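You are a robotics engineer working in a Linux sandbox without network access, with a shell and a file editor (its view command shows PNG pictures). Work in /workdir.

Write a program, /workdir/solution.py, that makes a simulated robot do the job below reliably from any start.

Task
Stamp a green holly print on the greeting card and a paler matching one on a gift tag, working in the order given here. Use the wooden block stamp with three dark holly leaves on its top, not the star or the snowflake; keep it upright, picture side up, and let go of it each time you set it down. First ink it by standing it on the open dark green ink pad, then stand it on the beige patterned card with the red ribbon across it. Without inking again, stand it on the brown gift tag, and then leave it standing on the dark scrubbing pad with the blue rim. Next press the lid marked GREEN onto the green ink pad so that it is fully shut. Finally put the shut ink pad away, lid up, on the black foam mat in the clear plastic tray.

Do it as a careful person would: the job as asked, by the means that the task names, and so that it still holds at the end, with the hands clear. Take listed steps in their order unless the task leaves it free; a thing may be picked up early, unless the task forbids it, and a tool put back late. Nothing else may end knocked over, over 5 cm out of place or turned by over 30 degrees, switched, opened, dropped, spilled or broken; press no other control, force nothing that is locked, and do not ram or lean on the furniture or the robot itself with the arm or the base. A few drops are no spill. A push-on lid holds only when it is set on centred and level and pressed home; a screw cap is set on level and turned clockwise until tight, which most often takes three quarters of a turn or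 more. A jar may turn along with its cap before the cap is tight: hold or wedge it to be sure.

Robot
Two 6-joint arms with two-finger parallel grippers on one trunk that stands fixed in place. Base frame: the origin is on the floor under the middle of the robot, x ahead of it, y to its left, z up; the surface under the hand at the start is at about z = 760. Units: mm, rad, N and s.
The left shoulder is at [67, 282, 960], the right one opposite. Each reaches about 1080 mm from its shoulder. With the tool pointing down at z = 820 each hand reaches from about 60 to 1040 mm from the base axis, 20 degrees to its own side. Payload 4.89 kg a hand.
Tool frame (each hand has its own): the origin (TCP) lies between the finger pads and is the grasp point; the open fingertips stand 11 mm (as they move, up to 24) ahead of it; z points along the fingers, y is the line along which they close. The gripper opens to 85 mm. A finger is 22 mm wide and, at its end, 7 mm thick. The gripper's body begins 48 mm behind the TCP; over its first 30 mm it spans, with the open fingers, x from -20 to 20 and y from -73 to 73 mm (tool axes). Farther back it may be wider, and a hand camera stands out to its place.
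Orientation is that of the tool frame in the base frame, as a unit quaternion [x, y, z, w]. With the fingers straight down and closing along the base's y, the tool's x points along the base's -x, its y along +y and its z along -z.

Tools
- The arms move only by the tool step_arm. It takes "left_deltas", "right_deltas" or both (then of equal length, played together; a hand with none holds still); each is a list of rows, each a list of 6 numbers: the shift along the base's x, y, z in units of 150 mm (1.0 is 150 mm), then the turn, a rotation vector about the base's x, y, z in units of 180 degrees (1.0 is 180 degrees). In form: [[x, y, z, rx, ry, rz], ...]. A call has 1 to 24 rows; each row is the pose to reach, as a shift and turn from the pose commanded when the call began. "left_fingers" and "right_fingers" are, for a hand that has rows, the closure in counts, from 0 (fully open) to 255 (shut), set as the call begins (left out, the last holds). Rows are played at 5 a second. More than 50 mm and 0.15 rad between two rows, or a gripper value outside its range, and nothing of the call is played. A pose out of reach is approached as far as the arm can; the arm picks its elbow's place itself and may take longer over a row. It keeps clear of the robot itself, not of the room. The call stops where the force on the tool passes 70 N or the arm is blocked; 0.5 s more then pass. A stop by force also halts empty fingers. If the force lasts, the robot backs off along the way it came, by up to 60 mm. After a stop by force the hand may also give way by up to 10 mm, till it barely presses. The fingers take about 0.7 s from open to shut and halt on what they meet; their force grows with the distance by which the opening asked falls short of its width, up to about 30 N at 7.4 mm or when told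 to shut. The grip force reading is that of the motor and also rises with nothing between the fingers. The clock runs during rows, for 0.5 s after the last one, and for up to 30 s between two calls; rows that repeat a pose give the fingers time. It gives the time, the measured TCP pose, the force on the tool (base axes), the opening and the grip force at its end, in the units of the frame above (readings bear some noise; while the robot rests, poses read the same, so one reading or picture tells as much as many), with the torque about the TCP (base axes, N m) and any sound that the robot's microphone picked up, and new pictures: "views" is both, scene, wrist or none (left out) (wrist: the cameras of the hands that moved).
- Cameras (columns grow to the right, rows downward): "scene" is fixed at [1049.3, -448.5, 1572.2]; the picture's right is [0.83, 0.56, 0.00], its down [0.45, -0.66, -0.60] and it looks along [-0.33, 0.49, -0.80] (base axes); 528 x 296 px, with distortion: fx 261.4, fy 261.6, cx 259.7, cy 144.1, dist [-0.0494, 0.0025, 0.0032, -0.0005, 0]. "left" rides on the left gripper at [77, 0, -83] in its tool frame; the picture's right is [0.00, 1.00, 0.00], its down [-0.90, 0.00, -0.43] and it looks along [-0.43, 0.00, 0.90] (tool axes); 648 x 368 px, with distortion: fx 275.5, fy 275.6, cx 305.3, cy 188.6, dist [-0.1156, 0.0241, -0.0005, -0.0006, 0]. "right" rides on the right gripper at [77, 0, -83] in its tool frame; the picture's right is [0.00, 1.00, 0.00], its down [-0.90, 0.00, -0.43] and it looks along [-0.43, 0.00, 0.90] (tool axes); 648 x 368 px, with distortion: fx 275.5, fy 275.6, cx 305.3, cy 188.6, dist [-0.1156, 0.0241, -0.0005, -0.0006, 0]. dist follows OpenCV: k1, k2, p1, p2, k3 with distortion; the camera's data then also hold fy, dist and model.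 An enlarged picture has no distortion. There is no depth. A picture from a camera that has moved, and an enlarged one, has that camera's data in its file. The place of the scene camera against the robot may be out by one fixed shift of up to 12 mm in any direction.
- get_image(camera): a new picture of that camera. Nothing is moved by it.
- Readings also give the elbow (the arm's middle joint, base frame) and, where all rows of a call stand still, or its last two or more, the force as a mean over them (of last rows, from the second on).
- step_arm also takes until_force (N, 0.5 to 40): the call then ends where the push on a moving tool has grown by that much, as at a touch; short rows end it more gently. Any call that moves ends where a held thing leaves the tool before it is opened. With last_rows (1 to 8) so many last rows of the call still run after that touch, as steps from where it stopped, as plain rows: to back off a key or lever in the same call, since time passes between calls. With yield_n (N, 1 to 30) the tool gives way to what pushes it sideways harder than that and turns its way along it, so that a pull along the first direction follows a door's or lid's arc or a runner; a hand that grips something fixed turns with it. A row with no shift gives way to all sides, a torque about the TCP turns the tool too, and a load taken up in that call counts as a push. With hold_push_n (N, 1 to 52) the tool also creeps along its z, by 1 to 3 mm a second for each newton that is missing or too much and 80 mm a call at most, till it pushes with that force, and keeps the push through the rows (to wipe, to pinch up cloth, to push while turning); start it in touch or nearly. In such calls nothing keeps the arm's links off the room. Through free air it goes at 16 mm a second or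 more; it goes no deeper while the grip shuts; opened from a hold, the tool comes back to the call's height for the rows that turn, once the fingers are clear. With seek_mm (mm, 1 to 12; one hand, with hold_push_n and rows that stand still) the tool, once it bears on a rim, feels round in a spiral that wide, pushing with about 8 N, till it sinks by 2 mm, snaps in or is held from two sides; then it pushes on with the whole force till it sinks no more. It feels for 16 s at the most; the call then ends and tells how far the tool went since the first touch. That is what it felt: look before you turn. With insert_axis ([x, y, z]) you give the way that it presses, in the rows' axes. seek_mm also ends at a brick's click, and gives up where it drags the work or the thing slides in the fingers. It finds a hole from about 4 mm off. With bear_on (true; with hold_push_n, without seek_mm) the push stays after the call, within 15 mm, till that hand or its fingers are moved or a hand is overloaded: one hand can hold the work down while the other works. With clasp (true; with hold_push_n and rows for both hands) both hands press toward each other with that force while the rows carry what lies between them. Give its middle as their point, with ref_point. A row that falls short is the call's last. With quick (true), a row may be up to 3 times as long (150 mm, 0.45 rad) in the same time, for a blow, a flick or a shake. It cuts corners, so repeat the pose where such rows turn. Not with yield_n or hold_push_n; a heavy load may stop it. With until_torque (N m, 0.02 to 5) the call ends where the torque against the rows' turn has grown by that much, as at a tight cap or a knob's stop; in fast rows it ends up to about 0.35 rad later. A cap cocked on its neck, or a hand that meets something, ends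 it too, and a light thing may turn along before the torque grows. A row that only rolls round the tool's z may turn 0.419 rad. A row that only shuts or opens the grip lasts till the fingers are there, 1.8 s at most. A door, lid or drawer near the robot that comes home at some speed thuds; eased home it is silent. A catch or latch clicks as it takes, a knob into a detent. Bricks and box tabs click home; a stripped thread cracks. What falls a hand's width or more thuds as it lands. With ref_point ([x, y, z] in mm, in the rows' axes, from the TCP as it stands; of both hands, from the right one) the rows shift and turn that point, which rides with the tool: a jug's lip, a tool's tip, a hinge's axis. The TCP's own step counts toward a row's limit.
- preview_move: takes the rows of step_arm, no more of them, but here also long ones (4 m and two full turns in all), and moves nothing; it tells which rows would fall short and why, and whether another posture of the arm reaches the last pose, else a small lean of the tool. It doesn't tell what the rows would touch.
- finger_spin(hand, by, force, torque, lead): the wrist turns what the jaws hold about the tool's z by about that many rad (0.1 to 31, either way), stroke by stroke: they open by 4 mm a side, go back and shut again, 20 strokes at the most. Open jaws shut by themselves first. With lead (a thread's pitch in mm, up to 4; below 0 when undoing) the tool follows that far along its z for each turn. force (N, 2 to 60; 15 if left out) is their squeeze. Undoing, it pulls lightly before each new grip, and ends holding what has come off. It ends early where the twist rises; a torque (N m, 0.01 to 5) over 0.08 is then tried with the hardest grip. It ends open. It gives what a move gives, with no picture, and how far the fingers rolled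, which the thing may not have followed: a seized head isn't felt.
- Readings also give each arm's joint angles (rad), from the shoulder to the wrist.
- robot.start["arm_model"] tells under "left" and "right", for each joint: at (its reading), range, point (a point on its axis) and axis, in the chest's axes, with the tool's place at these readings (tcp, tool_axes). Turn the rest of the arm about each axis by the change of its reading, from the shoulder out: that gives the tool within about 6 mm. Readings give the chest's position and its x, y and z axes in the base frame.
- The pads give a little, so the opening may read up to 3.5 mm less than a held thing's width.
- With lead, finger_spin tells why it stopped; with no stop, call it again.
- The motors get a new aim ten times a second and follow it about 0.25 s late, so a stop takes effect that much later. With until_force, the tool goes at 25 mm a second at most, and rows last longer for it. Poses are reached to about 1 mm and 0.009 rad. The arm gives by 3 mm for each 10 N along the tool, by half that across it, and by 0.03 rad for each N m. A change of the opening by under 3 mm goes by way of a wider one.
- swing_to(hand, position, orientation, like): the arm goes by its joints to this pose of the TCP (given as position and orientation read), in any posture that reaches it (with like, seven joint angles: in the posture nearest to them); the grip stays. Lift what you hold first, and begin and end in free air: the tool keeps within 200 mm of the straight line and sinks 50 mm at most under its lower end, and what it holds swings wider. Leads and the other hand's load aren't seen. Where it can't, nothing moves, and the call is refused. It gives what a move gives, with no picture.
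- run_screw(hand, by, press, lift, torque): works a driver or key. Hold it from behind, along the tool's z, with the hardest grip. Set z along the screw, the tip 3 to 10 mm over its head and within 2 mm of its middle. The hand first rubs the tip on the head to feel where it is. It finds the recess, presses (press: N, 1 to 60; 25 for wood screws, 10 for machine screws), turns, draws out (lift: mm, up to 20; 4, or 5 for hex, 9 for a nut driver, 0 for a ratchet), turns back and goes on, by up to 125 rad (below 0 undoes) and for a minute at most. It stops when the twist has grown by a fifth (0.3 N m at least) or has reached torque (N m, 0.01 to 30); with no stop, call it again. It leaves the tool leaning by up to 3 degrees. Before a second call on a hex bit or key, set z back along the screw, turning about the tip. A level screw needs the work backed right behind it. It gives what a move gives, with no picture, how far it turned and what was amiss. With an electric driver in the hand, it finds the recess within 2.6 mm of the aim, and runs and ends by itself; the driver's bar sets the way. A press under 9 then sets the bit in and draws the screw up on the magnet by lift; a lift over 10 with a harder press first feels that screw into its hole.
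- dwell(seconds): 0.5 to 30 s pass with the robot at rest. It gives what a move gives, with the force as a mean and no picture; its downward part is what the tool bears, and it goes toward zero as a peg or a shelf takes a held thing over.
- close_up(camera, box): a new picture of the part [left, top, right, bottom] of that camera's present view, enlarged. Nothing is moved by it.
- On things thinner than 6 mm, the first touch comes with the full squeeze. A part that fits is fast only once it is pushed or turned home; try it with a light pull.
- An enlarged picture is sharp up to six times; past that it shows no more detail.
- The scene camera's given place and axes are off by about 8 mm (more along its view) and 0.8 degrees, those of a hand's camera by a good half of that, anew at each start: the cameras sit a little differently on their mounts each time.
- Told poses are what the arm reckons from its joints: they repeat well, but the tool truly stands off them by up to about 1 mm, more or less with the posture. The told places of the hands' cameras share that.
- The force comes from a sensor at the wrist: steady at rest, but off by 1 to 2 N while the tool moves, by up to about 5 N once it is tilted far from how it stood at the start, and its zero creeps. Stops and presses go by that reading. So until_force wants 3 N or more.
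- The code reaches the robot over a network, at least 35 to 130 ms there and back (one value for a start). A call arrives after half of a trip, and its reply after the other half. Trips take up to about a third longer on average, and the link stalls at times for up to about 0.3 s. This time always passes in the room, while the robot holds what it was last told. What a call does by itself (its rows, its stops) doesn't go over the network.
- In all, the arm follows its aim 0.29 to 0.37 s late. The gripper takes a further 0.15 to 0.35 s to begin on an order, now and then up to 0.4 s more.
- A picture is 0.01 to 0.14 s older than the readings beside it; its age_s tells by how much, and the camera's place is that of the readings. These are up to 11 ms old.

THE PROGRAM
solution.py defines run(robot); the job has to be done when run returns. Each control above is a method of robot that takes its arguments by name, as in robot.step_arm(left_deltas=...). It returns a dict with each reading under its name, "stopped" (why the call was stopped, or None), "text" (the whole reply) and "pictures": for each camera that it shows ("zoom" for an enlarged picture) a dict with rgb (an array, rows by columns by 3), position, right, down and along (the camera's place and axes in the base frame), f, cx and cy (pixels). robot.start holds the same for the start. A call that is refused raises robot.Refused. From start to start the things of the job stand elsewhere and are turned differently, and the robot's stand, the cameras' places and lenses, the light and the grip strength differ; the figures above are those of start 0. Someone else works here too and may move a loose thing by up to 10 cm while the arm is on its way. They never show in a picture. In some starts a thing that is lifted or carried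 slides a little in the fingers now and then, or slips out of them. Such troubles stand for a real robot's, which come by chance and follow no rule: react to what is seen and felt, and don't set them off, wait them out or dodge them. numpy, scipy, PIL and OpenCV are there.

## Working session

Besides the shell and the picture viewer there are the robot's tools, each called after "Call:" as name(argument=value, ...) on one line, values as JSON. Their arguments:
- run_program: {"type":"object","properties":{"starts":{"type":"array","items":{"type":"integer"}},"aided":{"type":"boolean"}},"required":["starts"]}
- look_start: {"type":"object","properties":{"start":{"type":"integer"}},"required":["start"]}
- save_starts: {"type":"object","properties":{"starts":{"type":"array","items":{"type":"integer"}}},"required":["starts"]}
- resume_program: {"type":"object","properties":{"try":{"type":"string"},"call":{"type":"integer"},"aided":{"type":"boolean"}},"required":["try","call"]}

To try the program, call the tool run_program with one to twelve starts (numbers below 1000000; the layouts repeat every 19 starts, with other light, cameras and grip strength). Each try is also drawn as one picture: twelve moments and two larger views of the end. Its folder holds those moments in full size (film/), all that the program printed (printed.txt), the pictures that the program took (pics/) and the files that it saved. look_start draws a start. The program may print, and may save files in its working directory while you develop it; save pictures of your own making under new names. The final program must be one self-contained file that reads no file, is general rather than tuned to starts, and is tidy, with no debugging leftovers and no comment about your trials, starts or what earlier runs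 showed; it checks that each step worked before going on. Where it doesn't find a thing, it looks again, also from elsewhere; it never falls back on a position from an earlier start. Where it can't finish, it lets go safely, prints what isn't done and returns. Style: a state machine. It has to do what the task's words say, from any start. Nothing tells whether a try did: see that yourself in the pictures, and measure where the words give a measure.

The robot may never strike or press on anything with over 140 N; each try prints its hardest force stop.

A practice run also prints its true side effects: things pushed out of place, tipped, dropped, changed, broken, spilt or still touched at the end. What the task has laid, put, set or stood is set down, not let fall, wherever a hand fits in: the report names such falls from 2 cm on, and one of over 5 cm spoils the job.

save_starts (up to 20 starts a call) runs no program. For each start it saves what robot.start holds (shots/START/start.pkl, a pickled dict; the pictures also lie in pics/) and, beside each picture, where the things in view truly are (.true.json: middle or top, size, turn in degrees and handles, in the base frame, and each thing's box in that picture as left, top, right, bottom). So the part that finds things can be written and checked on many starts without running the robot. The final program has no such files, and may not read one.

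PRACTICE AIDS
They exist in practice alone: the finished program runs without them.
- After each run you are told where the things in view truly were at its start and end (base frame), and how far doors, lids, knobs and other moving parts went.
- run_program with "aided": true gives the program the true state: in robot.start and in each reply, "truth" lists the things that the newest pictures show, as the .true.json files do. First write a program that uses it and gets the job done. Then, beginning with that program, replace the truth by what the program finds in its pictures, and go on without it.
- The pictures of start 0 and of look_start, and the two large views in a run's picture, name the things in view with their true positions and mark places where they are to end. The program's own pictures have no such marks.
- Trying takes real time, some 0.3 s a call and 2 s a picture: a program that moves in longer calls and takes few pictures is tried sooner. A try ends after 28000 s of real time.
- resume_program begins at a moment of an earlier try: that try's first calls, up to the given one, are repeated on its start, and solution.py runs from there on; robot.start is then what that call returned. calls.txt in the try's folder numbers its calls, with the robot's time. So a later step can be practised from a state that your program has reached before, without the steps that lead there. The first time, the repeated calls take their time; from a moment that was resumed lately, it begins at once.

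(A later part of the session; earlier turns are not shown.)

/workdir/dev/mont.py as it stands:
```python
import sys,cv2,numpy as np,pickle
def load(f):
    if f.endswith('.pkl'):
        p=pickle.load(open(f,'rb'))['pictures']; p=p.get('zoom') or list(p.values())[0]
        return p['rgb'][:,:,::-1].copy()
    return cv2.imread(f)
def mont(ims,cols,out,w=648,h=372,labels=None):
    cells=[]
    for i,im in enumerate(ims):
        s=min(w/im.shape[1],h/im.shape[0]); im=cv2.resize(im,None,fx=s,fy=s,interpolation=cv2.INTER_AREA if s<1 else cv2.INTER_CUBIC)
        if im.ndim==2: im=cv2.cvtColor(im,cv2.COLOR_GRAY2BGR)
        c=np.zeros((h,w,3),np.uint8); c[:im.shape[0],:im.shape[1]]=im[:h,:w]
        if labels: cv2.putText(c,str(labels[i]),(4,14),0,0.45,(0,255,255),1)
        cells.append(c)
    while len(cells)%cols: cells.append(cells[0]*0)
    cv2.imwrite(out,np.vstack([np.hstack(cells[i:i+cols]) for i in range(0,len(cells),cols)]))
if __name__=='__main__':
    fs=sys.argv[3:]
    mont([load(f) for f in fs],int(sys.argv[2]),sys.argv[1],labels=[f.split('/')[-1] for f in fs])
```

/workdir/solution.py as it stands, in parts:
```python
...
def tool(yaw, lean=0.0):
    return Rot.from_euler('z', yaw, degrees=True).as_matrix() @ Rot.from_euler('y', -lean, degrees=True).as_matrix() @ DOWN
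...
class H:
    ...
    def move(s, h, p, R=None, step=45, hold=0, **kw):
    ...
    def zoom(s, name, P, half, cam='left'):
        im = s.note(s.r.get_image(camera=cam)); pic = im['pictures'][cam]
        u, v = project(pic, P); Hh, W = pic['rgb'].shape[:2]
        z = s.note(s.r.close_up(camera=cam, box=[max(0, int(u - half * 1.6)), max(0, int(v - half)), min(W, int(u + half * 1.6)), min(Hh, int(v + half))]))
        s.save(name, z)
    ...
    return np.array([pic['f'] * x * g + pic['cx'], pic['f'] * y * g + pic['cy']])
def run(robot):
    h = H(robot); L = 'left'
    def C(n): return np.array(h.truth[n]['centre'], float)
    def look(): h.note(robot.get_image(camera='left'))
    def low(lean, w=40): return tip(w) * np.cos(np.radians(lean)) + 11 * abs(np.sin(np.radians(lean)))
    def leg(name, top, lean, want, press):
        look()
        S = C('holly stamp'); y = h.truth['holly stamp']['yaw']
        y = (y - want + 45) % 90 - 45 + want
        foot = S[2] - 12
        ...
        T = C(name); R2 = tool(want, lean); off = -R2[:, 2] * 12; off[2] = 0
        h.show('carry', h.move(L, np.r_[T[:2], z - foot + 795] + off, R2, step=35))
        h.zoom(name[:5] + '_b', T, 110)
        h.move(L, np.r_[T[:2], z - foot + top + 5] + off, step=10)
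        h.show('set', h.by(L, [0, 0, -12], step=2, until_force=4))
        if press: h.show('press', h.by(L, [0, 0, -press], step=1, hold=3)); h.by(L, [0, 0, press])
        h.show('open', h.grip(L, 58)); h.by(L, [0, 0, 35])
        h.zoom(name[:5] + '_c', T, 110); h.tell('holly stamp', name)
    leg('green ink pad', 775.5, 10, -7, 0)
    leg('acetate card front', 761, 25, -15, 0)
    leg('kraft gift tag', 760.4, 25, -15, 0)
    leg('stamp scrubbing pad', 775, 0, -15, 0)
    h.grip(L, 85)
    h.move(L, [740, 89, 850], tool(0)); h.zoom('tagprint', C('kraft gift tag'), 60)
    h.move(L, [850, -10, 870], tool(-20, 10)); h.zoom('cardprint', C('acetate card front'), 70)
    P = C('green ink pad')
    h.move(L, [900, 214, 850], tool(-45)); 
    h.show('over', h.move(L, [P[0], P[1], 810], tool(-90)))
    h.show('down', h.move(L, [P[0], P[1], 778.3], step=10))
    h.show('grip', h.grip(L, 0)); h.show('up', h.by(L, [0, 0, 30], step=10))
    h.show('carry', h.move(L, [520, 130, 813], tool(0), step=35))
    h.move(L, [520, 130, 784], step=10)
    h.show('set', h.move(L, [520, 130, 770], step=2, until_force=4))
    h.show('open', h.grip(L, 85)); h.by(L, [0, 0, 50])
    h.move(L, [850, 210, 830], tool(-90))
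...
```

```bash
cd /workdir; R=$(ls -d runs/* | tail -1); cat $R/printed.txt | sed 's/stopped in row.*got//' | cut -c1-200;  python3 dev/mont.py view/m.png 3 $R/{green_b,green_c,aceta_b,aceta_c,kraft_b,stamp_b,tagprint,cardprint,tray_a,tray_b,tray_c,stamp_c}.pkl
```

```text
down 4.8 [635.5 332.  790.6] [-0.04  0.11 -0.09] [0.0, -0.2, -0.1] [0.03, 0.0, 0.01] 58.3 0.1 None []
grip 6.9 [635.5 332.  790.8] [-0.04  0.11 -0.09] [0.2, -0.2, -0.1] [0.03, 0.02, 0.01] 40.0 29.8 None []
carry 11.0 [952.5 214.1 825.9] [ 0.03 -0.12 -0.02] [-0.4, -0.6, -0.6] [0.08, -0.07, 0.01] 40.0 29.8 None []
set 13.6 [952.5 214.3 806.7] [ 0.03 -0.12 -0.02] [0.1, -0.3, 0.2] [0.04, 0.01, 0.02] 40.0 30.0  []
open 15.0 [952.5 214.3 806.7] [ 0.03 -0.12 -0.02] [0.1, -0.2, -0.2] [0.02, 0.01, 0.01] 58.1 0.0 None []
    {'name': 'holly stamp', 'centre': [955.0, 214.0, 788.0], 'yaw': -97.0, 'tilt': 0, 'foot_top_z': [775.0, 800.0]}
    {'name': 'green ink pad', 'centre': [955.0, 214.0, 768.0], 'yaw': -90.0, 'tilt': 0, 'foot_top_z': [760.0, 775.0]}
down 19.5 [949.7 214.7 807.5] [ 0.04  0.13 -0.04] [0.9, -0.6, -0.7] [0.08, 0.07, 0.06] 58.1 0.1 None []
grip 21.5 [949.7 214.8 807.6] [ 0.04  0.13 -0.04] [0.7, -0.7, -0.6] [0.08, 0.04, 0.06] 40.0 29.9 None []
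carry 24.8 [940.2 -30.8 826.3] [0.14 0.05 0.08] [0.6, 0.0, -0.8] [0.0, 0.05, 0.02] 40.0 29.5 None []
set 27.9 [940.  -30.2 793. ] [0.03 0.06 0.05] [0.5, -0.4, -0.3] [0.03, 0.02, 0.05] 40.0 30.4  []
open 29.3 [939.9 -30.2 793. ] [0.03 0.06 0.05] [0.6, -0.4, -0.5] [0.04, 0.04, 0.06] 58.1 0.0 None []
    {'name': 'holly stamp', 'centre': [945.0, -32.0, 773.0], 'yaw': -105.0, 'tilt': 0, 'foot_top_z': [761.0, 785.0]}
    {'name': 'acetate card front', 'centre': [945.0, -32.0, 761.0], 'yaw': -137.0, 'tilt': 0, 'foot_top_z': [760.0, 761.0]}
down 33.5 [939.8 -30.  792.4] [0.03 0.06 0.05] [0.6, -0.5, 0.2] [0.08, 0.08, 0.05] 58.1 0.1 None []
grip 35.6 [939.8 -30.  792.5] [0.03 0.06 0.05] [0.9, -0.4, 0.1] [0.06, 0.1, 0.04] 40.0 29.8 None []
carry 39.1 [749.8  90.9 826.2] [ 0.01 -0.05  0.06] [0.7, -0.8, -1.0] [0.11, 0.04, 0.07] 40.0 30.0 None []
set 42.1 [750.1  90.9 791.7] [0.03 0.06 0.05] [0.7, -0.7, 0.4] [0.1, 0.06, 0.07] 40.0 29.4  []
open 43.3 [750.1  90.9 791.6] [0.03 0.06 0.05] [0.6, -0.6, 0.0] [0.09, 0.08, 0.07] 58.1 0.1 None []
    {'name': 'holly stamp', 'centre': [756.0, 89.0, 773.0], 'yaw': -105.0, 'tilt': 0, 'foot_top_z': [760.0, 785.0]}
    {'name': 'kraft gift tag', 'centre': [755.0, 89.0, 760.0], 'yaw': -88.0, 'tilt': 0, 'foot_top_z': [760.0, 760.0]}
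down 48.2 [756.1  89.4 790.3] [ 0.08 -0.24  0.07] [-0.5, 0.0, 0.2] [0.0, -0.07, 0.0] 58.1 0.2 None []
grip 50.2 [756.1  89.4 790.4] [ 0.08 -0.24  0.18] [-0.5, -0.2, 0.2] [0.04, -0.08, 0.0] 40.0 29.0 None []
carry 53.1 [650.   35.1 823.8] [-0.01 -0.11  0.07] [0.2, -0.1, -0.4] [0.01, 0.04, -0.01] 40.0 29.7 None []
set 55.6 [650.4  34.9 804.8] [-0.13 -0.1   0.07] [-0.2, -0.4, 0.9] [0.06, -0.04, 0.01] 40.0 29.7  []
open 56.9 [650.4  34.9 804.8] [-0.13 -0.1   0.07] [-0.1, -0.2, 0.1] [0.03, -0.02, 0.01] 58.1 0.0 None []
    {'name': 'holly stamp', 'centre': [650.0, 35.0, 787.0], 'yaw': -105.0, 'tilt': 0, 'foot_top_z': [775.0, 799.0]}
    {'name': 'stamp scrubbing pad', 'centre': [651.0, 35.0, 767.0], 'yaw': 100.0, 'tilt': 0, 'foot_top_z': [760.0, 775.0]}
over 66.8 [954.6 214.4 810.8] [-0.   -0.   -0.16] [-0.6, 0.0, 0.1] [-0.01, -0.08, 0.0] 84.7 0.1 None []
down 68.2 [954.6 214.4 779.1] [-0.   -0.   -0.16] [0.0, 0.0, 0.5] [0.01, -0.01, 0.0] 84.7 0.0 None []
grip 70.2 [954.8 214.6 779.4] [-0.   -0.   -0.16] [0.3, -0.4, 2.5] [0.04, 0.02, -0.01] 68.0 30.1 None []
up 72.3 [954.7 214.5 808.8] [-0.   -0.   -0.16] [-0.2, -0.3, -0.7] [0.05, -0.02, -0.02] 68.0 29.4 None []
carry 75.6 [519.2 130.4 813.3] [ 0.   -0.11  0.11] [0.4, 0.1, -0.2] [0.01, 0.06, -0.01] 68.0 30.0 None []
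set 78.3 [519.7 130.5 779.5] [ 0.   -0.11  0.  ] [0.0, -0.2, 1.1] [0.01, 0.03, 0.0] 68.0 29.5  []
open 79.6 [519.7 130.5 779.4] [ 0.   -0.11  0.  ] [-0.5, -0.1, 0.3] [0.03, -0.06, -0.01] 84.7 0.1 None []
down 85.5 [849.7 210.1 779.6] [ 0.16 -0.    0.16] [-0.2, 0.1, 0.3] [0.0, -0.02, 0.0] 84.7 0.1 None []
grip 87.3 [849.7 210.1 779.6] [0.08 0.08 0.16] [-0.2, 0.0, 0.6] [0.0, -0.02, 0.0] 68.0 29.6 None []
up 88.7 [849.4 210.3 814.7] [ 0.16 -0.    0.16] [0.0, -0.3, -0.5] [0.06, 0.0, -0.03] 68.0 29.8 None []
carry 91.8 [519.2 130.1 815.2] [-0.23 -0.11  0.11] [0.4, 0.0, 0.1] [0.01, 0.06, -0.01] 68.0 29.0 None []
set 94.7 [519.9 130.3 788. ] [-0.23 -0.11  0.  ] [0.0, 0.0, 1.1] [0.01, 0.0, -0.01] 68.0 29.3  []
press 98.0 [520.2 129.9 786.5] [-0.11 -0.11  0.  ] [-4.6, 1.8, 23.0] [0.12, 0.16, -0.01] 68.0 29.9 None ['heard: snap']
open 100.1 [520.3 129.9 786.7] [-0.11 -0.11  0.  ] [-0.4, -0.1, 0.3] [0.02, -0.04, -0.01] 85.1 0.0 None []
    {'name': 'green ink pad', 'centre': [521.0, 130.0, 768.0], 'yaw': 0.0, 'tilt': 0, 'foot_top_z': [760.0, 775.0]}
    {'name': 'green ink pad lid', 'centre': [521.0, 130.0, 773.0], 'yaw': 0.0, 'tilt': 0, 'foot_top_z': [767.0, 779.0]}
grip 109.7 [519.7 130.4 780.9] [0. 0. 0.] [-0.2, 0.1, -0.4] [-0.03, -0.04, 0.02] 68.0 29.9 None []
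carry 115.2 [ 904.8 -234.8  828.6] [-0.35 -0.07  0.26] [0.0, 0.4, -0.9] [-0.07, 0.0, -0.01] 68.0 29.4 None []
set 118.6 [ 905.3 -234.6  796.2] [-0.01 -0.11  0.26] [0.3, 0.1, -0.1] [0.01, 0.02, 0.0] 68.0 29.9  []
open 120.0 [ 905.2 -234.6  796.3] [-0.01 -0.11  0.26] [0.3, -0.1, 0.4] [-0.02, -0.03, 0.0] 73.7 0.1 None []
    {'name': 'green ink pad', 'centre': [906.0, -235.0, 784.0], 'yaw': -12.0, 'tilt': 0, 'foot_top_z': [776.0, 791.0]}
    {'name': 'green ink pad lid', 'centre': [906.0, -235.0, 789.0], 'yaw': -13.0, 'tilt': 0, 'foot_top_z': [783.0, 795.0]}
    {'name': 'clear plastic tray', 'centre': [920.0, -238.0, 775.0], 'yaw': -104.0, 'tilt': 0, 'foot_top_z': [760.0, 791.0]}
```

View /workdir/view/m.png

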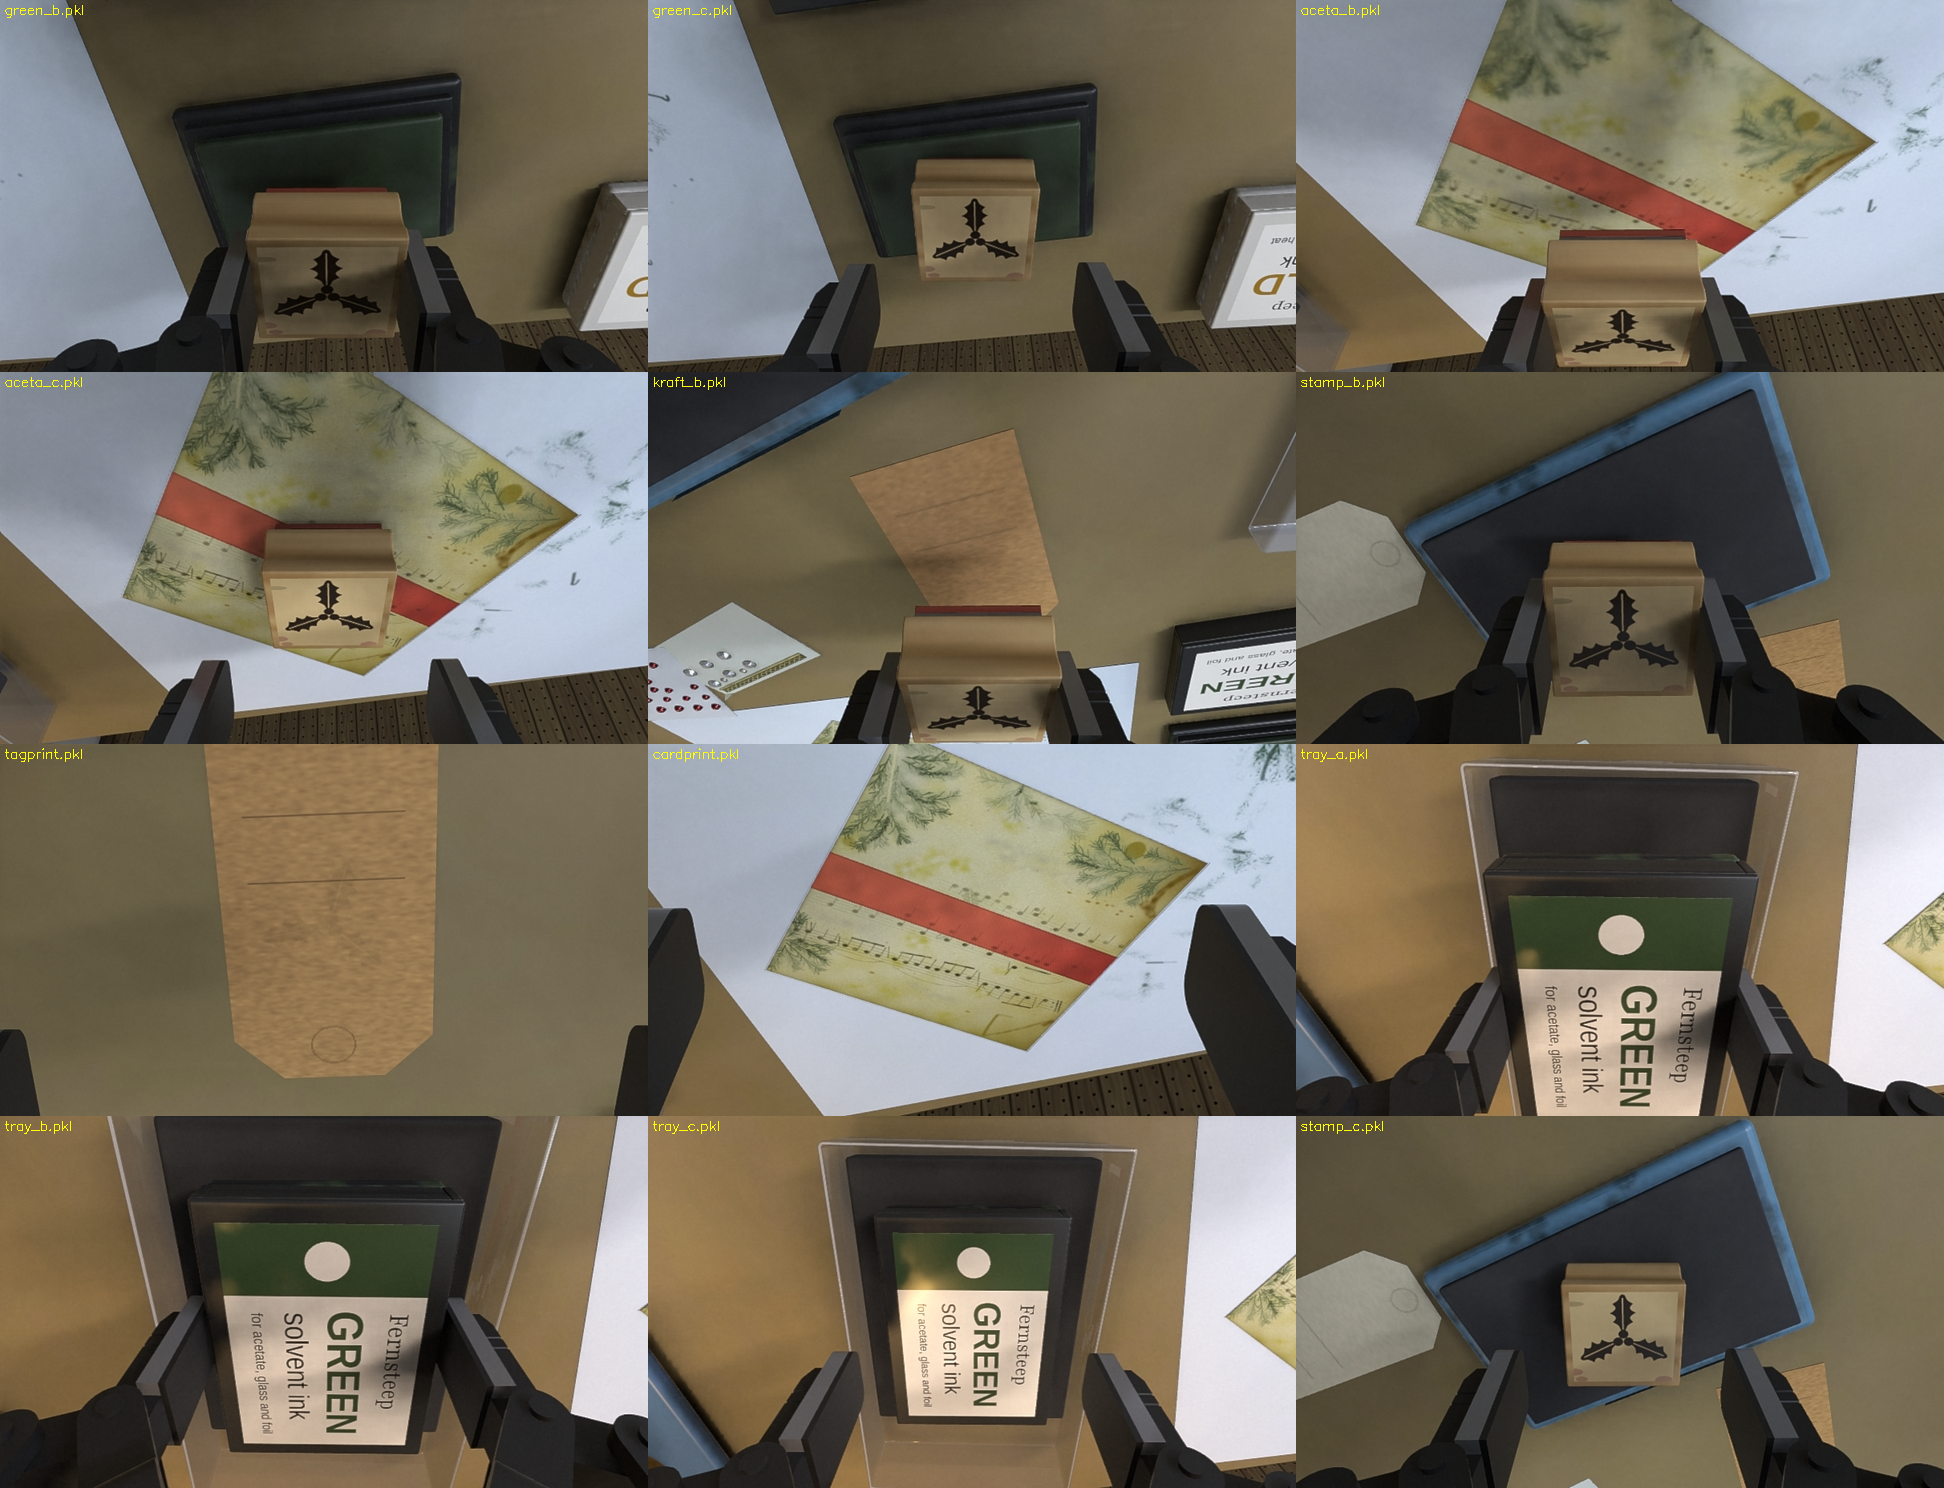

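```bash
cd /workdir; python3 - <<'EOF'
s=open('solution.py').read()
s=s[:s.index("    P = C('green ink pad')\n    h.move(L, [900")]
s=s.replace("775.5, 10, -7, 0)","775.5, 10, -7, PR)").replace("761, 25, -15, 0)","761, 25, -15, PR)").replace("760.4, 25, -15, 0)","760.4, 25, -15, PR)").replace("775, 0, -15, 0)","775, 0, -15, PR)")
s=s.replace("def run(robot):","def run(robot):\n    PR = {540: 6, 551: 3, 568: 10}[int(robot.start['left_position'][0])]")
s=s.replace("h.move(L, [740, 89, 850], tool(0));","h.move(L, C('kraft gift tag') + [0, 0, 90], tool(0));").replace("h.move(L, [850, -10, 870], tool(-20, 10)); h.zoom('cardprint', C('acetate card front'), 70)","h.move(L, C('acetate card front') + [-85, 25, 90], tool(-20, 0)); h.zoom('cardprint', C('acetate card front'), 50)")
open('solution.py','w').write(s)
EOF
```

```text
(no output)
```

Call:
run_program(starts=[6,0,17], aided=true)

```text
start 6: the program ran to its end; ended at 74 s after 83 calls; force stops 0; side effects: none; picture: runs/008_start6/film.png
truly, at the start (base frame, mm): holly stamp middle [794.0, 319.0, 772.0], turned 42.0 degrees; green ink pad middle [943.0, 233.0, 768.0], turned -29.0 degrees; acetate card front middle [895.0, -32.0, 761.0], turned -137.0 degrees; kraft gift tag middle [720.0, 80.0, 760.0], turned 0.0 degrees; stamp scrubbing pad middle [641.0, 53.0, 767.0], turned 96.0 degrees; black foam stamping mat middle [855.0, -235.0, 770.0], turned -103.0 degrees; cream gift tag middle [585.0, -90.0, 760.0], turned 7.0 degrees; scalloped stamp block middle [430.0, -100.0, 772.0], turned -90.0 degrees; felt ink blender middle [582.0, 400.0, 793.0], turned -90.0 degrees; pearl sticker sheet middle [749.0, -108.0, 760.0], turned -100.0 degrees; gem sticker sheet middle [735.0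, -38.0, 760.0], turned -72.0 degrees; star stamp middle [450.0, 300.0, 772.0], turned -90.0 degrees; gold border sticker middle [753.0, -34.0, 761.0], turned -72.0 degrees; white card blank middle [603.0, -335.0, 760.0], turned 1.0 degrees; snowflake stamp middle [450.0, 400.0, 772.0], turned -90.0 degrees; square stamp block middle [690.0, 215.0, 766.0], turned -99.0 degrees
truly, at the end (base frame, mm): holly stamp middle [641.0, 52.0, 787.0], turned 75.0 degrees; green ink pad middle [943.0, 232.0, 768.0], turned -29.0 degrees; acetate card front middle [895.0, -31.0, 761.0], turned -137.0 degrees; kraft gift tag middle [720.0, 79.0, 760.0], turned 0.0 degrees; stamp scrubbing pad middle [641.0, 53.0, 767.0], turned 96.0 degrees; black foam stamping mat middle [855.0, -235.0, 770.0], turned -103.0 degrees; gold border sticker middle [753.0, -34.0, 761.0], turned -72.0 degrees; silver gem sticker middle [743.0, -34.0, 761.0], turned -10.0 degrees; silver gem sticker middle [748.0, -49.0, 761.0], turned -50.0 degrees; silver gem sticker middle [755.0, -63.0, 761.0], turned -90.0 degrees; red pearl sticker middle [776.0, -80.0, 762.0], turned -90.0 degrees; gem sticker sheet middle [735.0, -38.0, 760.0], turned -72.0 degrees; silver gem sticker middle [734.0, -40.0, 761.0], turned 50.0 degrees; silver gem sticker middle [738.0, -54.0, 761.0], turned 30.0 degrees; red pearl sticker middle [754.0, -75.0, 762.0], turned -90.0 degrees; scrap card sheet middle [896.0, 4.0, 760.0], turned -92.0 degrees
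truly, parts that move: stamping platform lid turns from 0 (shut) to 115 (open) degrees: -0.2 at the start, -0.2 to -0.2 on the way, -0.2 at the end
 as far along as the tool got []
press 33.8 [890.  -30.5 793.3] [-0.12 -0.03  0.14] [0.4, 0.4, 6.0] [-0.02, 0.24, -0.04] 39.9 28.3 None []
open 35.9 [890.  -30.5 793.4] [-0.03 -0.15  0.17] [0.6, -0.2, 1.1] [0.06, 0.11, -0.01] 58.0 0.0 None []
    {'name': 'holly stamp', 'centre': [895.0, -32.0, 773.0], 'yaw': 75.0, 'tilt': 0, 'foot_top_z': [761.0, 785.0]}
    {'name': 'acetate card front', 'centre': [895.0, -32.0, 761.0], 'yaw': -137.0, 'tilt': 0, 'foot_top_z': [760.0, 761.0]}
down 40.2 [890.2 -30.3 793.1] [-0.03 -0.15  0.17] [0.5, -1.1, 0.9] [0.17, 0.1, 0.03] 58.0 0.0 None []
grip 42.4 [890.2 -30.2 793.1] [-0.03 -0.15  0.17] [0.6, -0.6, 0.8] [0.09, 0.09, 0.0] 39.9 29.0 None []
carry 45.7 [714.6  81.6 826.4] [-0.04 -0.04  0.28] [1.0, -0.9, 1.3] [0.16, 0.18, 0.0] 39.9 28.9 None []
set 48.7 [714.8  81.5 792.5] [-0.03 -0.15  0.17] [0.8, -1.5, 1.3] [0.19, 0.12, 0.05] 39.9 28.6 stopped in row 5 (left hand): the force on the tool changed by as much as was asked; the commanded pose now lies on the row's line, as far along as the tool got []
press 50.5 [714.8  81.5 792.5] [-0.03 -0.15  0.17] [-0.2, -0.6, 7.4] [0.17, 0.2, 0.04] 39.9 28.5 None []
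open 52.7 [714.7  81.5 792.5] [-0.03 -0.15  0.17] [1.2, -0.9, 0.9] [0.13, 0.17, 0.02] 58.0 0.0 None []
    {'name': 'holly stamp', 'centre': [720.0, 80.0, 773.0], 'yaw': 75.0, 'tilt': 0, 'foot_top_z': [760.0, 785.0]}
    {'name': 'kraft gift tag', 'centre': [720.0, 80.0, 760.0], 'yaw': 0.0, 'tilt': 0, 'foot_top_z': [760.0, 760.0]}
down 57.7 [719.8  79.8 789.7] [-0.03 -0.23  0.18] [0.4, -0.6, 0.1] [0.07, 0.06, 0.01] 58.0 0.0 None []
grip 59.6 [719.7  80.5 789.9] [-0.03 -0.23  0.18] [0.4, -0.8, 0.0] [0.09, 0.07, 0.02] 39.9 29.0 None []
carry 62.3 [640.8  53.2 824.3] [0.   0.   0.18] [0.1, -0.1, -0.2] [0.01, 0.01, 0.0] 39.9 28.8 None []
set 65.0 [641.1  53.1 804.5] [-0.11  0.01  0.18] [0.1, -0.6, 1.1] [0.05, 0.02, 0.02] 39.9 28.6 stopped in row 5 (left hand): the force on the tool changed by as much as was asked; the commanded pose now lies on the row's line, as far along as the tool got []
press 66.8 [641.2  53.  804.3] [-0.14 -0.21  0.18] [-1.0, 0.5, 7.2] [-0.04, 0.01, 0.02] 39.9 28.7 None []
open 69.0 [641.3  52.9 804.5] [-0.11  0.01  0.18] [0.0, -0.1, 0.6] [0.0, 0.02, 0.02] 58.0 0.0 None []
    {'name': 'holly stamp', 'centre': [641.0, 52.0, 787.0], 'yaw': 75.0, 'tilt': 0, 'foot_top_z': [775.0, 799.0]}
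    {'name': 'stamp scrubbing pad', 'centre': [641.0, 53.0, 767.0], 'yaw': 96.0, 'tilt': 0, 'foot_top_z': [760.0, 775.0]}

start 0: the program ran to its end; ended at 76 s after 83 calls; force stops 0; side effects: none; picture: runs/008_start0/film.png
truly, at the start (base frame, mm): holly stamp middle [638.0, 332.0, 772.0], turned -83.0 degrees; green ink pad middle [955.0, 214.0, 768.0], turned -90.0 degrees; acetate card front middle [945.0, -32.0, 761.0], turned -137.0 degrees; kraft gift tag middle [755.0, 89.0, 760.0], turned -88.0 degrees; stamp scrubbing pad middle [651.0, 35.0, 767.0], turned 100.0 degrees; black foam stamping mat middle [905.0, -235.0, 770.0], turned -103.0 degrees; star stamp middle [500.0, 300.0, 772.0], turned -90.0 degrees; felt ink blender middle [632.0, 400.0, 793.0], turned -90.0 degrees; snowflake stamp middle [500.0, 400.0, 772.0], turned -90.0 degrees; white card blank middle [653.0, -335.0, 760.0], turned 1.0 degrees; eraser middle [630.0, 490.0, 766.0], turned -70.0 degrees; cream gift tag middle [635.0, -90.0, 760.0], turned 7.0 degrees; scalloped stamp block middle [480.0, -100.0, 772.0], turned -90.0 degrees; square stamp block middle [740.0, 215.0, 766.0], turned -99.0 degrees; stamping platform lid middle [780.0, 440.0, 780.0], turned to -0.2 degrees (shut 0.0, open 115.0); greeting cling stamp middle [775.0, 440.0, 775.0], turned -90.0 degrees
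truly, at the end (base frame, mm): holly stamp middle [651.0, 35.0, 787.0], turned -105.0 degrees; green ink pad middle [955.0, 213.0, 768.0], turned -90.0 degrees; acetate card front middle [945.0, -32.0, 761.0], turned -137.0 degrees; kraft gift tag middle [755.0, 89.0, 760.0], turned -87.0 degrees; stamp scrubbing pad middle [651.0, 35.0, 767.0], turned 100.0 degrees; black foam stamping mat middle [905.0, -235.0, 770.0], turned -103.0 degrees; gold border sticker middle [803.0, -34.0, 761.0], turned -72.0 degrees; silver gem sticker middle [793.0, -34.0, 761.0], turned -10.0 degrees; silver gem sticker middle [798.0, -49.0, 761.0], turned -50.0 degrees; silver gem sticker middle [805.0, -63.0, 761.0], turned -90.0 degrees; red pearl sticker middle [826.0, -80.0, 762.0], turned -90.0 degrees; gem sticker sheet middle [785.0, -38.0, 760.0], turned -72.0 degrees; silver gem sticker middle [784.0, -41.0, 761.0], turned 50.0 degrees; red pearl sticker middle [815.0, -78.0, 762.0], turned -90.0 degrees; silver gem sticker middle [788.0, -54.0, 761.0], turned 30.0 degrees; scrap card sheet middle [946.0, 3.0, 760.0], turned -92.0 degrees
truly, parts that move: stamping platform lid turns from 0 (shut) to 115 (open) degrees: -0.2 at the start, -0.2 to -0.2 on the way, -0.2 at the end
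 tool got []
press 33.1 [939.8 -30.6 793. ] [ 0.13 -0.18 -0.03] [-0.7, -0.4, 8.7] [0.27, 0.11, 0.09] 40.0 28.9 None []
open 35.2 [939.8 -30.5 793.1] [-0.07 -0.04 -0.08] [0.6, -0.6, -0.4] [0.09, 0.05, 0.06] 58.1 0.1 None []
    {'name': 'holly stamp', 'centre': [944.0, -32.0, 773.0], 'yaw': -105.0, 'tilt': 0, 'foot_top_z': [761.0, 785.0]}
    {'name': 'acetate card front', 'centre': [945.0, -32.0, 761.0], 'yaw': -137.0, 'tilt': 0, 'foot_top_z': [760.0, 761.0]}
down 39.6 [938.4 -30.9 792.8] [-0.07 -0.04 -0.08] [0.7, -0.4, 0.2] [0.07, 0.1, 0.05] 58.1 0.1 None []
grip 41.6 [938.4 -30.9 792.9] [-0.07 -0.04 -0.08] [0.5, -0.7, 0.2] [0.1, 0.08, 0.07] 40.0 30.3 None []
carry 45.1 [749.5  90.6 826.8] [-0.07 -0.04 -0.08] [0.9, -0.3, -1.1] [0.05, 0.05, 0.03] 40.0 29.9 None []
set 48.1 [749.5  90.3 791.9] [-0.07 -0.04 -0.08] [0.4, -0.8, 0.4] [0.09, 0.04, 0.05] 40.0 29.6 stopped in row 6 (left hand): the force on the tool changed by as much as was asked; the commanded pose now lies on the row's line, as far along as the tool got []
press 50.5 [749.5  90.3 791.8] [-0.09 -0.17 -0.09] [-1.4, 0.1, 11.3] [0.14, 0.17, 0.05] 40.0 29.8 None []
open 52.6 [749.5  90.3 791.8] [-0.09 -0.17 -0.09] [0.3, -0.8, 0.0] [0.11, 0.04, 0.08] 58.1 0.0 None []
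    {'name': 'holly stamp', 'centre': [755.0, 89.0, 773.0], 'yaw': -105.0, 'tilt': 0, 'foot_top_z': [760.0, 785.0]}
    {'name': 'kraft gift tag', 'centre': [755.0, 89.0, 760.0], 'yaw': -88.0, 'tilt': 0, 'foot_top_z': [760.0, 760.0]}
down 57.5 [755.   89.  790.4] [ 0.03  0.23 -0.17] [-0.2, -0.2, 0.6] [0.03, -0.02, 0.0] 58.1 0.1 None []
grip 59.5 [755.   89.  790.6] [ 0.01  0.11 -0.17] [-1.1, 0.6, 2.1] [-0.07, -0.04, 0.0] 40.0 30.1 None []
carry 62.4 [650.8  35.  823.8] [ 0.13  0.1  -0.17] [0.1, -0.2, -0.7] [0.03, 0.01, -0.01] 40.0 29.5 None []
set 64.9 [650.9  35.  805.1] [ 0.01  0.11 -0.06] [0.3, 0.0, 1.3] [-0.01, -0.02, 0.01] 40.0 30.0 stopped in row 4 (left hand): the force on the tool changed by as much as was asked; the commanded pose now lies on the row's line, as far along as the tool got []
press 67.4 [651.3  34.7 804.9] [-0.21  0.14 -0.06] [-2.6, 1.5, 13.2] [-0.06, 0.09, 0.0] 40.0 29.7 None []
open 69.5 [650.8  35.4 805.1] [ 0.01  0.11 -0.06] [0.2, -0.1, 0.2] [0.02, 0.02, 0.0] 58.1 0.0 None []
    {'name': 'holly stamp', 'centre': [651.0, 35.0, 787.0], 'yaw': -105.0, 'tilt': 0, 'foot_top_z': [775.0, 799.0]}
    {'name': 'stamp scrubbing pad', 'centre': [651.0, 35.0, 767.0], 'yaw': 100.0, 'tilt': 0, 'foot_top_z': [760.0, 775.0]}

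start 17: the program ran to its end; ended at 85 s after 83 calls; force stops 0; side effects: none; picture: runs/008_start17/film.png
truly, at the start (base frame, mm): holly stamp middle [644.0, 259.0, 772.0], turned 112.0 degrees; green ink pad middle [911.0, 186.0, 768.0], turned 78.0 degrees; acetate card front middle [895.0, -82.0, 761.0], turned -137.0 degrees; kraft gift tag middle [729.0, 39.0, 760.0], turned -87.0 degrees; stamp scrubbing pad middle [616.0, -16.0, 767.0], turned -91.0 degrees; black foam stamping mat middle [855.0, -285.0, 770.0], turned -103.0 degrees; cream gift tag middle [585.0, -140.0, 760.0], turned 7.0 degrees; scalloped stamp block middle [430.0, -150.0, 772.0], turned -90.0 degrees; felt ink blender middle [582.0, 350.0, 793.0], turned -90.0 degrees; star stamp middle [450.0, 250.0, 772.0], turned -90.0 degrees; snowflake stamp middle [450.0, 350.0, 772.0], turned -90.0 degrees; gem sticker sheet middle [735.0, -88.0, 760.0], turned -72.0 degrees; square stamp block middle [690.0, 165.0, 766.0], turned -99.0 degrees; pearl sticker sheet middle [749.0, -158.0, 760.0], turned -100.0 degrees; gold border sticker middle [753.0, -84.0, 761.0], turned -72.0 degrees; eraser middle [580.0, 440.0, 766.0], turned -70.0 degrees
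truly, at the end (base frame, mm): holly stamp middle [616.0, -16.0, 787.0], turned 75.0 degrees; green ink pad middle [911.0, 187.0, 768.0], turned 77.0 degrees; acetate card front middle [895.0, -81.0, 761.0], turned -137.0 degrees; kraft gift tag middle [729.0, 40.0, 760.0], turned -88.0 degrees; stamp scrubbing pad middle [616.0, -16.0, 767.0], turned -91.0 degrees; black foam stamping mat middle [855.0, -285.0, 770.0], turned -103.0 degrees; gold border sticker middle [753.0, -84.0, 761.0], turned -72.0 degrees; silver gem sticker middle [748.0, -91.0, 761.0], turned -30.0 degrees; silver gem sticker middle [743.0, -84.0, 761.0], turned -10.0 degrees; silver gem sticker middle [748.0, -99.0, 761.0], turned -50.0 degrees; silver gem sticker middle [755.0, -113.0, 761.0], turned -90.0 degrees; red pearl sticker middle [776.0, -130.0, 762.0], turned -90.0 degrees; gem sticker sheet middle [735.0, -88.0, 760.0], turned -72.0 degrees; silver gem sticker middle [734.0, -90.0, 761.0], turned 50.0 degrees; red pearl sticker middle [765.0, -127.0, 762.0], turned -90.0 degrees; silver gem sticker middle [738.0, -104.0, 761.0], turned 30.0 degrees
truly, parts that move: stamping platform lid turns from 0 (shut) to 115 (open) degrees: -0.2 at the start, -0.2 to -0.2 on the way, -0.2 at the end
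ot []
press 37.1 [890.4 -80.7 793.2] [-0.25 -0.49 -0.11] [-5.0, 3.1, 16.8] [-0.07, -0.25, -0.01] 40.0 38.3 None []
open 39.6 [890.6 -80.8 793.4] [ 0.01 -0.05  0.06] [-1.6, 0.4, 1.6] [0.0, -0.11, 0.01] 57.6 0.1 None []
    {'name': 'holly stamp', 'centre': [895.0, -82.0, 773.0], 'yaw': 75.0, 'tilt': 0, 'foot_top_z': [761.0, 785.0]}
    {'name': 'acetate card front', 'centre': [895.0, -82.0, 761.0], 'yaw': -137.0, 'tilt': 0, 'foot_top_z': [760.0, 761.0]}
down 44.5 [890.1 -80.7 792.5] [ 0.01 -0.05  0.06] [-1.8, 0.0, 1.9] [0.04, -0.12, 0.04] 57.6 0.0 None []
grip 46.7 [890.  -80.7 792.5] [ 0.01 -0.05  0.06] [-1.5, 0.4, 2.2] [0.01, -0.07, 0.03] 40.0 38.3 None []
carry 50.4 [723.6  40.4 826.5] [ 0.01 -0.05  0.06] [-0.9, 0.2, 1.5] [0.02, -0.02, 0.0] 40.0 38.2 None []
set 53.6 [724.1  40.5 791.9] [ 0.01 -0.05  0.06] [-1.3, -0.5, 3.1] [0.1, -0.02, 0.06] 40.0 38.8 stopped in row 5 (left hand): the force on the tool changed by as much as was asked; the commanded pose now lies on the row's line, as far along as the tool got []
press 57.0 [724.   40.5 791.8] [-0.16 -0.5   0.03] [-4.7, 1.9, 21.2] [0.07, -0.02, 0.03] 40.0 38.6 None []
open 59.5 [724.1  40.5 791.9] [ 0.01 -0.05  0.06] [-1.0, 0.1, 1.8] [0.03, -0.03, 0.01] 57.6 0.1 None []
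    {'name': 'holly stamp', 'centre': [730.0, 39.0, 773.0], 'yaw': 75.0, 'tilt': 0, 'foot_top_z': [760.0, 785.0]}
    {'name': 'kraft gift tag', 'centre': [729.0, 39.0, 760.0], 'yaw': -87.0, 'tilt': 0, 'foot_top_z': [760.0, 760.0]}
down 65.1 [729.7  39.4 790.3] [-0.01 -0.11 -0.06] [-0.1, -0.2, 1.1] [0.04, -0.01, 0.01] 57.6 0.0 None []
grip 67.3 [729.7  39.4 790.4] [-0.03 -0.23 -0.06] [-0.2, 0.2, 0.8] [-0.02, 0.0, 0.01] 40.0 38.6 None []
carry 70.4 [615.3 -15.9 824. ] [-0.03 -0.23 -0.06] [0.0, -0.1, -0.1] [0.03, 0.02, 0.01] 40.0 38.4 None []
set 73.2 [615.6 -16.  804.9] [-0.03 -0.23 -0.06] [-0.1, 0.3, 0.9] [-0.04, -0.01, 0.01] 40.0 38.2 stopped in row 5 (left hand): the force on the tool changed by as much as was asked; the commanded pose now lies on the row's line, as far along as the tool got []
press 76.6 [616.5 -16.5 804.7] [-0.14 -0.21 -0.06] [-4.4, 2.8, 20.9] [0.04, 0.08, 0.01] 40.0 38.3 None []
open 78.9 [615.7 -16.3 804.9] [-0.03 -0.23 -0.06] [-0.4, -0.2, 0.1] [0.03, -0.05, 0.01] 57.6 0.0 None []
    {'name': 'holly stamp', 'centre': [616.0, -16.0, 787.0], 'yaw': 75.0, 'tilt': 0, 'foot_top_z': [775.0, 799.0]}
    {'name': 'stamp scrubbing pad', 'centre': [616.0, -16.0, 767.0], 'yaw': -91.0, 'tilt': 0, 'foot_top_z': [760.0, 775.0]}
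```

```bash
cd /workdir; F=""; for R in $(ls -d runs/* | tail -3); do echo $R; grep "^press\|^set\|holly" $R/printed.txt | sed 's/stopped in row.*got//' | cut -c1-200; F="$F $R/cardprint.pkl $R/tagprint.pkl"; done;  python3 dev/mont.py view/m.png 2 $F
```

```text
runs/008_start0
set 13.6 [952.5 214.3 806.7] [ 0.03 -0.12 -0.02] [0.1, -0.3, 0.2] [0.04, 0.01, 0.02] 40.0 30.0  []
press 16.0 [952.8 214.2 806.5] [ 0.03 -0.12 -0.02] [-0.8, 0.1, 9.7] [0.02, 0.17, 0.01] 40.0 29.8 None []
    {'name': 'holly stamp', 'centre': [956.0, 214.0, 788.0], 'yaw': -97.0, 'tilt': 0, 'foot_top_z': [775.0, 800.0]}
set 30.7 [939.8 -30.5 793.1] [-0.07 -0.04 -0.08] [0.7, -0.9, 0.1] [0.12, 0.06, 0.07] 40.0 29.9  []
press 33.1 [939.8 -30.6 793. ] [ 0.13 -0.18 -0.03] [-0.7, -0.4, 8.7] [0.27, 0.11, 0.09] 40.0 28.9 None []
    {'name': 'holly stamp', 'centre': [944.0, -32.0, 773.0], 'yaw': -105.0, 'tilt': 0, 'foot_top_z': [761.0, 785.0]}
set 48.1 [749.5  90.3 791.9] [-0.07 -0.04 -0.08] [0.4, -0.8, 0.4] [0.09, 0.04, 0.05] 40.0 29.6  []
press 50.5 [749.5  90.3 791.8] [-0.09 -0.17 -0.09] [-1.4, 0.1, 11.3] [0.14, 0.17, 0.05] 40.0 29.8 None []
    {'name': 'holly stamp', 'centre': [755.0, 89.0, 773.0], 'yaw': -105.0, 'tilt': 0, 'foot_top_z': [760.0, 785.0]}
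set 64.9 [650.9  35.  805.1] [ 0.01  0.11 -0.06] [0.3, 0.0, 1.3] [-0.01, -0.02, 0.01] 40.0 30.0  []
press 67.4 [651.3  34.7 804.9] [-0.21  0.14 -0.06] [-2.6, 1.5, 13.2] [-0.06, 0.09, 0.0] 40.0 29.7 None []
    {'name': 'holly stamp', 'centre': [651.0, 35.0, 787.0], 'yaw': -105.0, 'tilt': 0, 'foot_top_z': [775.0, 799.0]}
runs/008_start17
set 13.7 [908.7 186.4 806.4] [-0.34 -0.1   0.29] [-0.1, -0.3, 1.5] [0.04, -0.03, 0.01] 40.0 38.6  []
press 17.1 [909.5 186.  805.9] [-0.24 -0.33  0.3 ] [-2.9, 0.0, 17.4] [0.12, 0.07, 0.03] 40.0 39.0 None []
    {'name': 'holly stamp', 'centre': [911.0, 186.0, 788.0], 'yaw': 83.0, 'tilt': 0, 'foot_top_z': [775.0, 800.0]}
set 33.7 [890.3 -80.7 793.6] [-0.   -0.16  0.06] [-1.2, 0.7, 2.7] [-0.06, -0.05, -0.02] 40.0 38.3  []
press 37.1 [890.4 -80.7 793.2] [-0.25 -0.49 -0.11] [-5.0, 3.1, 16.8] [-0.07, -0.25, -0.01] 40.0 38.3 None []
    {'name': 'holly stamp', 'centre': [895.0, -82.0, 773.0], 'yaw': 75.0, 'tilt': 0, 'foot_top_z': [761.0, 785.0]}
set 53.6 [724.1  40.5 791.9] [ 0.01 -0.05  0.06] [-1.3, -0.5, 3.1] [0.1, -0.02, 0.06] 40.0 38.8  []
press 57.0 [724.   40.5 791.8] [-0.16 -0.5   0.03] [-4.7, 1.9, 21.2] [0.07, -0.02, 0.03] 40.0 38.6 None []
    {'name': 'holly stamp', 'centre': [730.0, 39.0, 773.0], 'yaw': 75.0, 'tilt': 0, 'foot_top_z': [760.0, 785.0]}
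set 73.2 [615.6 -16.  804.9] [-0.03 -0.23 -0.06] [-0.1, 0.3, 0.9] [-0.04, -0.01, 0.01] 40.0 38.2  []
press 76.6 [616.5 -16.5 804.7] [-0.14 -0.21 -0.06] [-4.4, 2.8, 20.9] [0.04, 0.08, 0.01] 40.0 38.3 None []
    {'name': 'holly stamp', 'centre': [616.0, -16.0, 787.0], 'yaw': 75.0, 'tilt': 0, 'foot_top_z': [775.0, 799.0]}
runs/008_start6
set 13.4 [940.6 234.  806.1] [ 0.06  0.11 -0.13] [0.6, -1.0, 1.0] [0.13, 0.02, 0.03] 39.9 28.7  []
press 15.3 [940.7 234.  806. ] [-0.06 -0.   -0.26] [-0.2, -1.4, 5.4] [0.16, 0.04, 0.04] 39.9 28.4 None []
    {'name': 'holly stamp', 'centre': [943.0, 233.0, 788.0], 'yaw': 83.0, 'tilt': 0, 'foot_top_z': [775.0, 800.0]}
set 31.9 [890.  -30.5 793.3] [-0.03 -0.15  0.17] [0.7, -0.5, 1.3] [0.09, 0.12, 0.0] 39.9 28.4  []
press 33.8 [890.  -30.5 793.3] [-0.12 -0.03  0.14] [0.4, 0.4, 6.0] [-0.02, 0.24, -0.04] 39.9 28.3 None []
    {'name': 'holly stamp', 'centre': [895.0, -32.0, 773.0], 'yaw': 75.0, 'tilt': 0, 'foot_top_z': [761.0, 785.0]}
set 48.7 [714.8  81.5 792.5] [-0.03 -0.15  0.17] [0.8, -1.5, 1.3] [0.19, 0.12, 0.05] 39.9 28.6  []
press 50.5 [714.8  81.5 792.5] [-0.03 -0.15  0.17] [-0.2, -0.6, 7.4] [0.17, 0.2, 0.04] 39.9 28.5 None []
    {'name': 'holly stamp', 'centre': [720.0, 80.0, 773.0], 'yaw': 75.0, 'tilt': 0, 'foot_top_z': [760.0, 785.0]}
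set 65.0 [641.1  53.1 804.5] [-0.11  0.01  0.18] [0.1, -0.6, 1.1] [0.05, 0.02, 0.02] 39.9 28.6  []
press 66.8 [641.2  53.  804.3] [-0.14 -0.21  0.18] [-1.0, 0.5, 7.2] [-0.04, 0.01, 0.02] 39.9 28.7 None []
    {'name': 'holly stamp', 'centre': [641.0, 52.0, 787.0], 'yaw': 75.0, 'tilt': 0, 'foot_top_z': [775.0, 799.0]}
```

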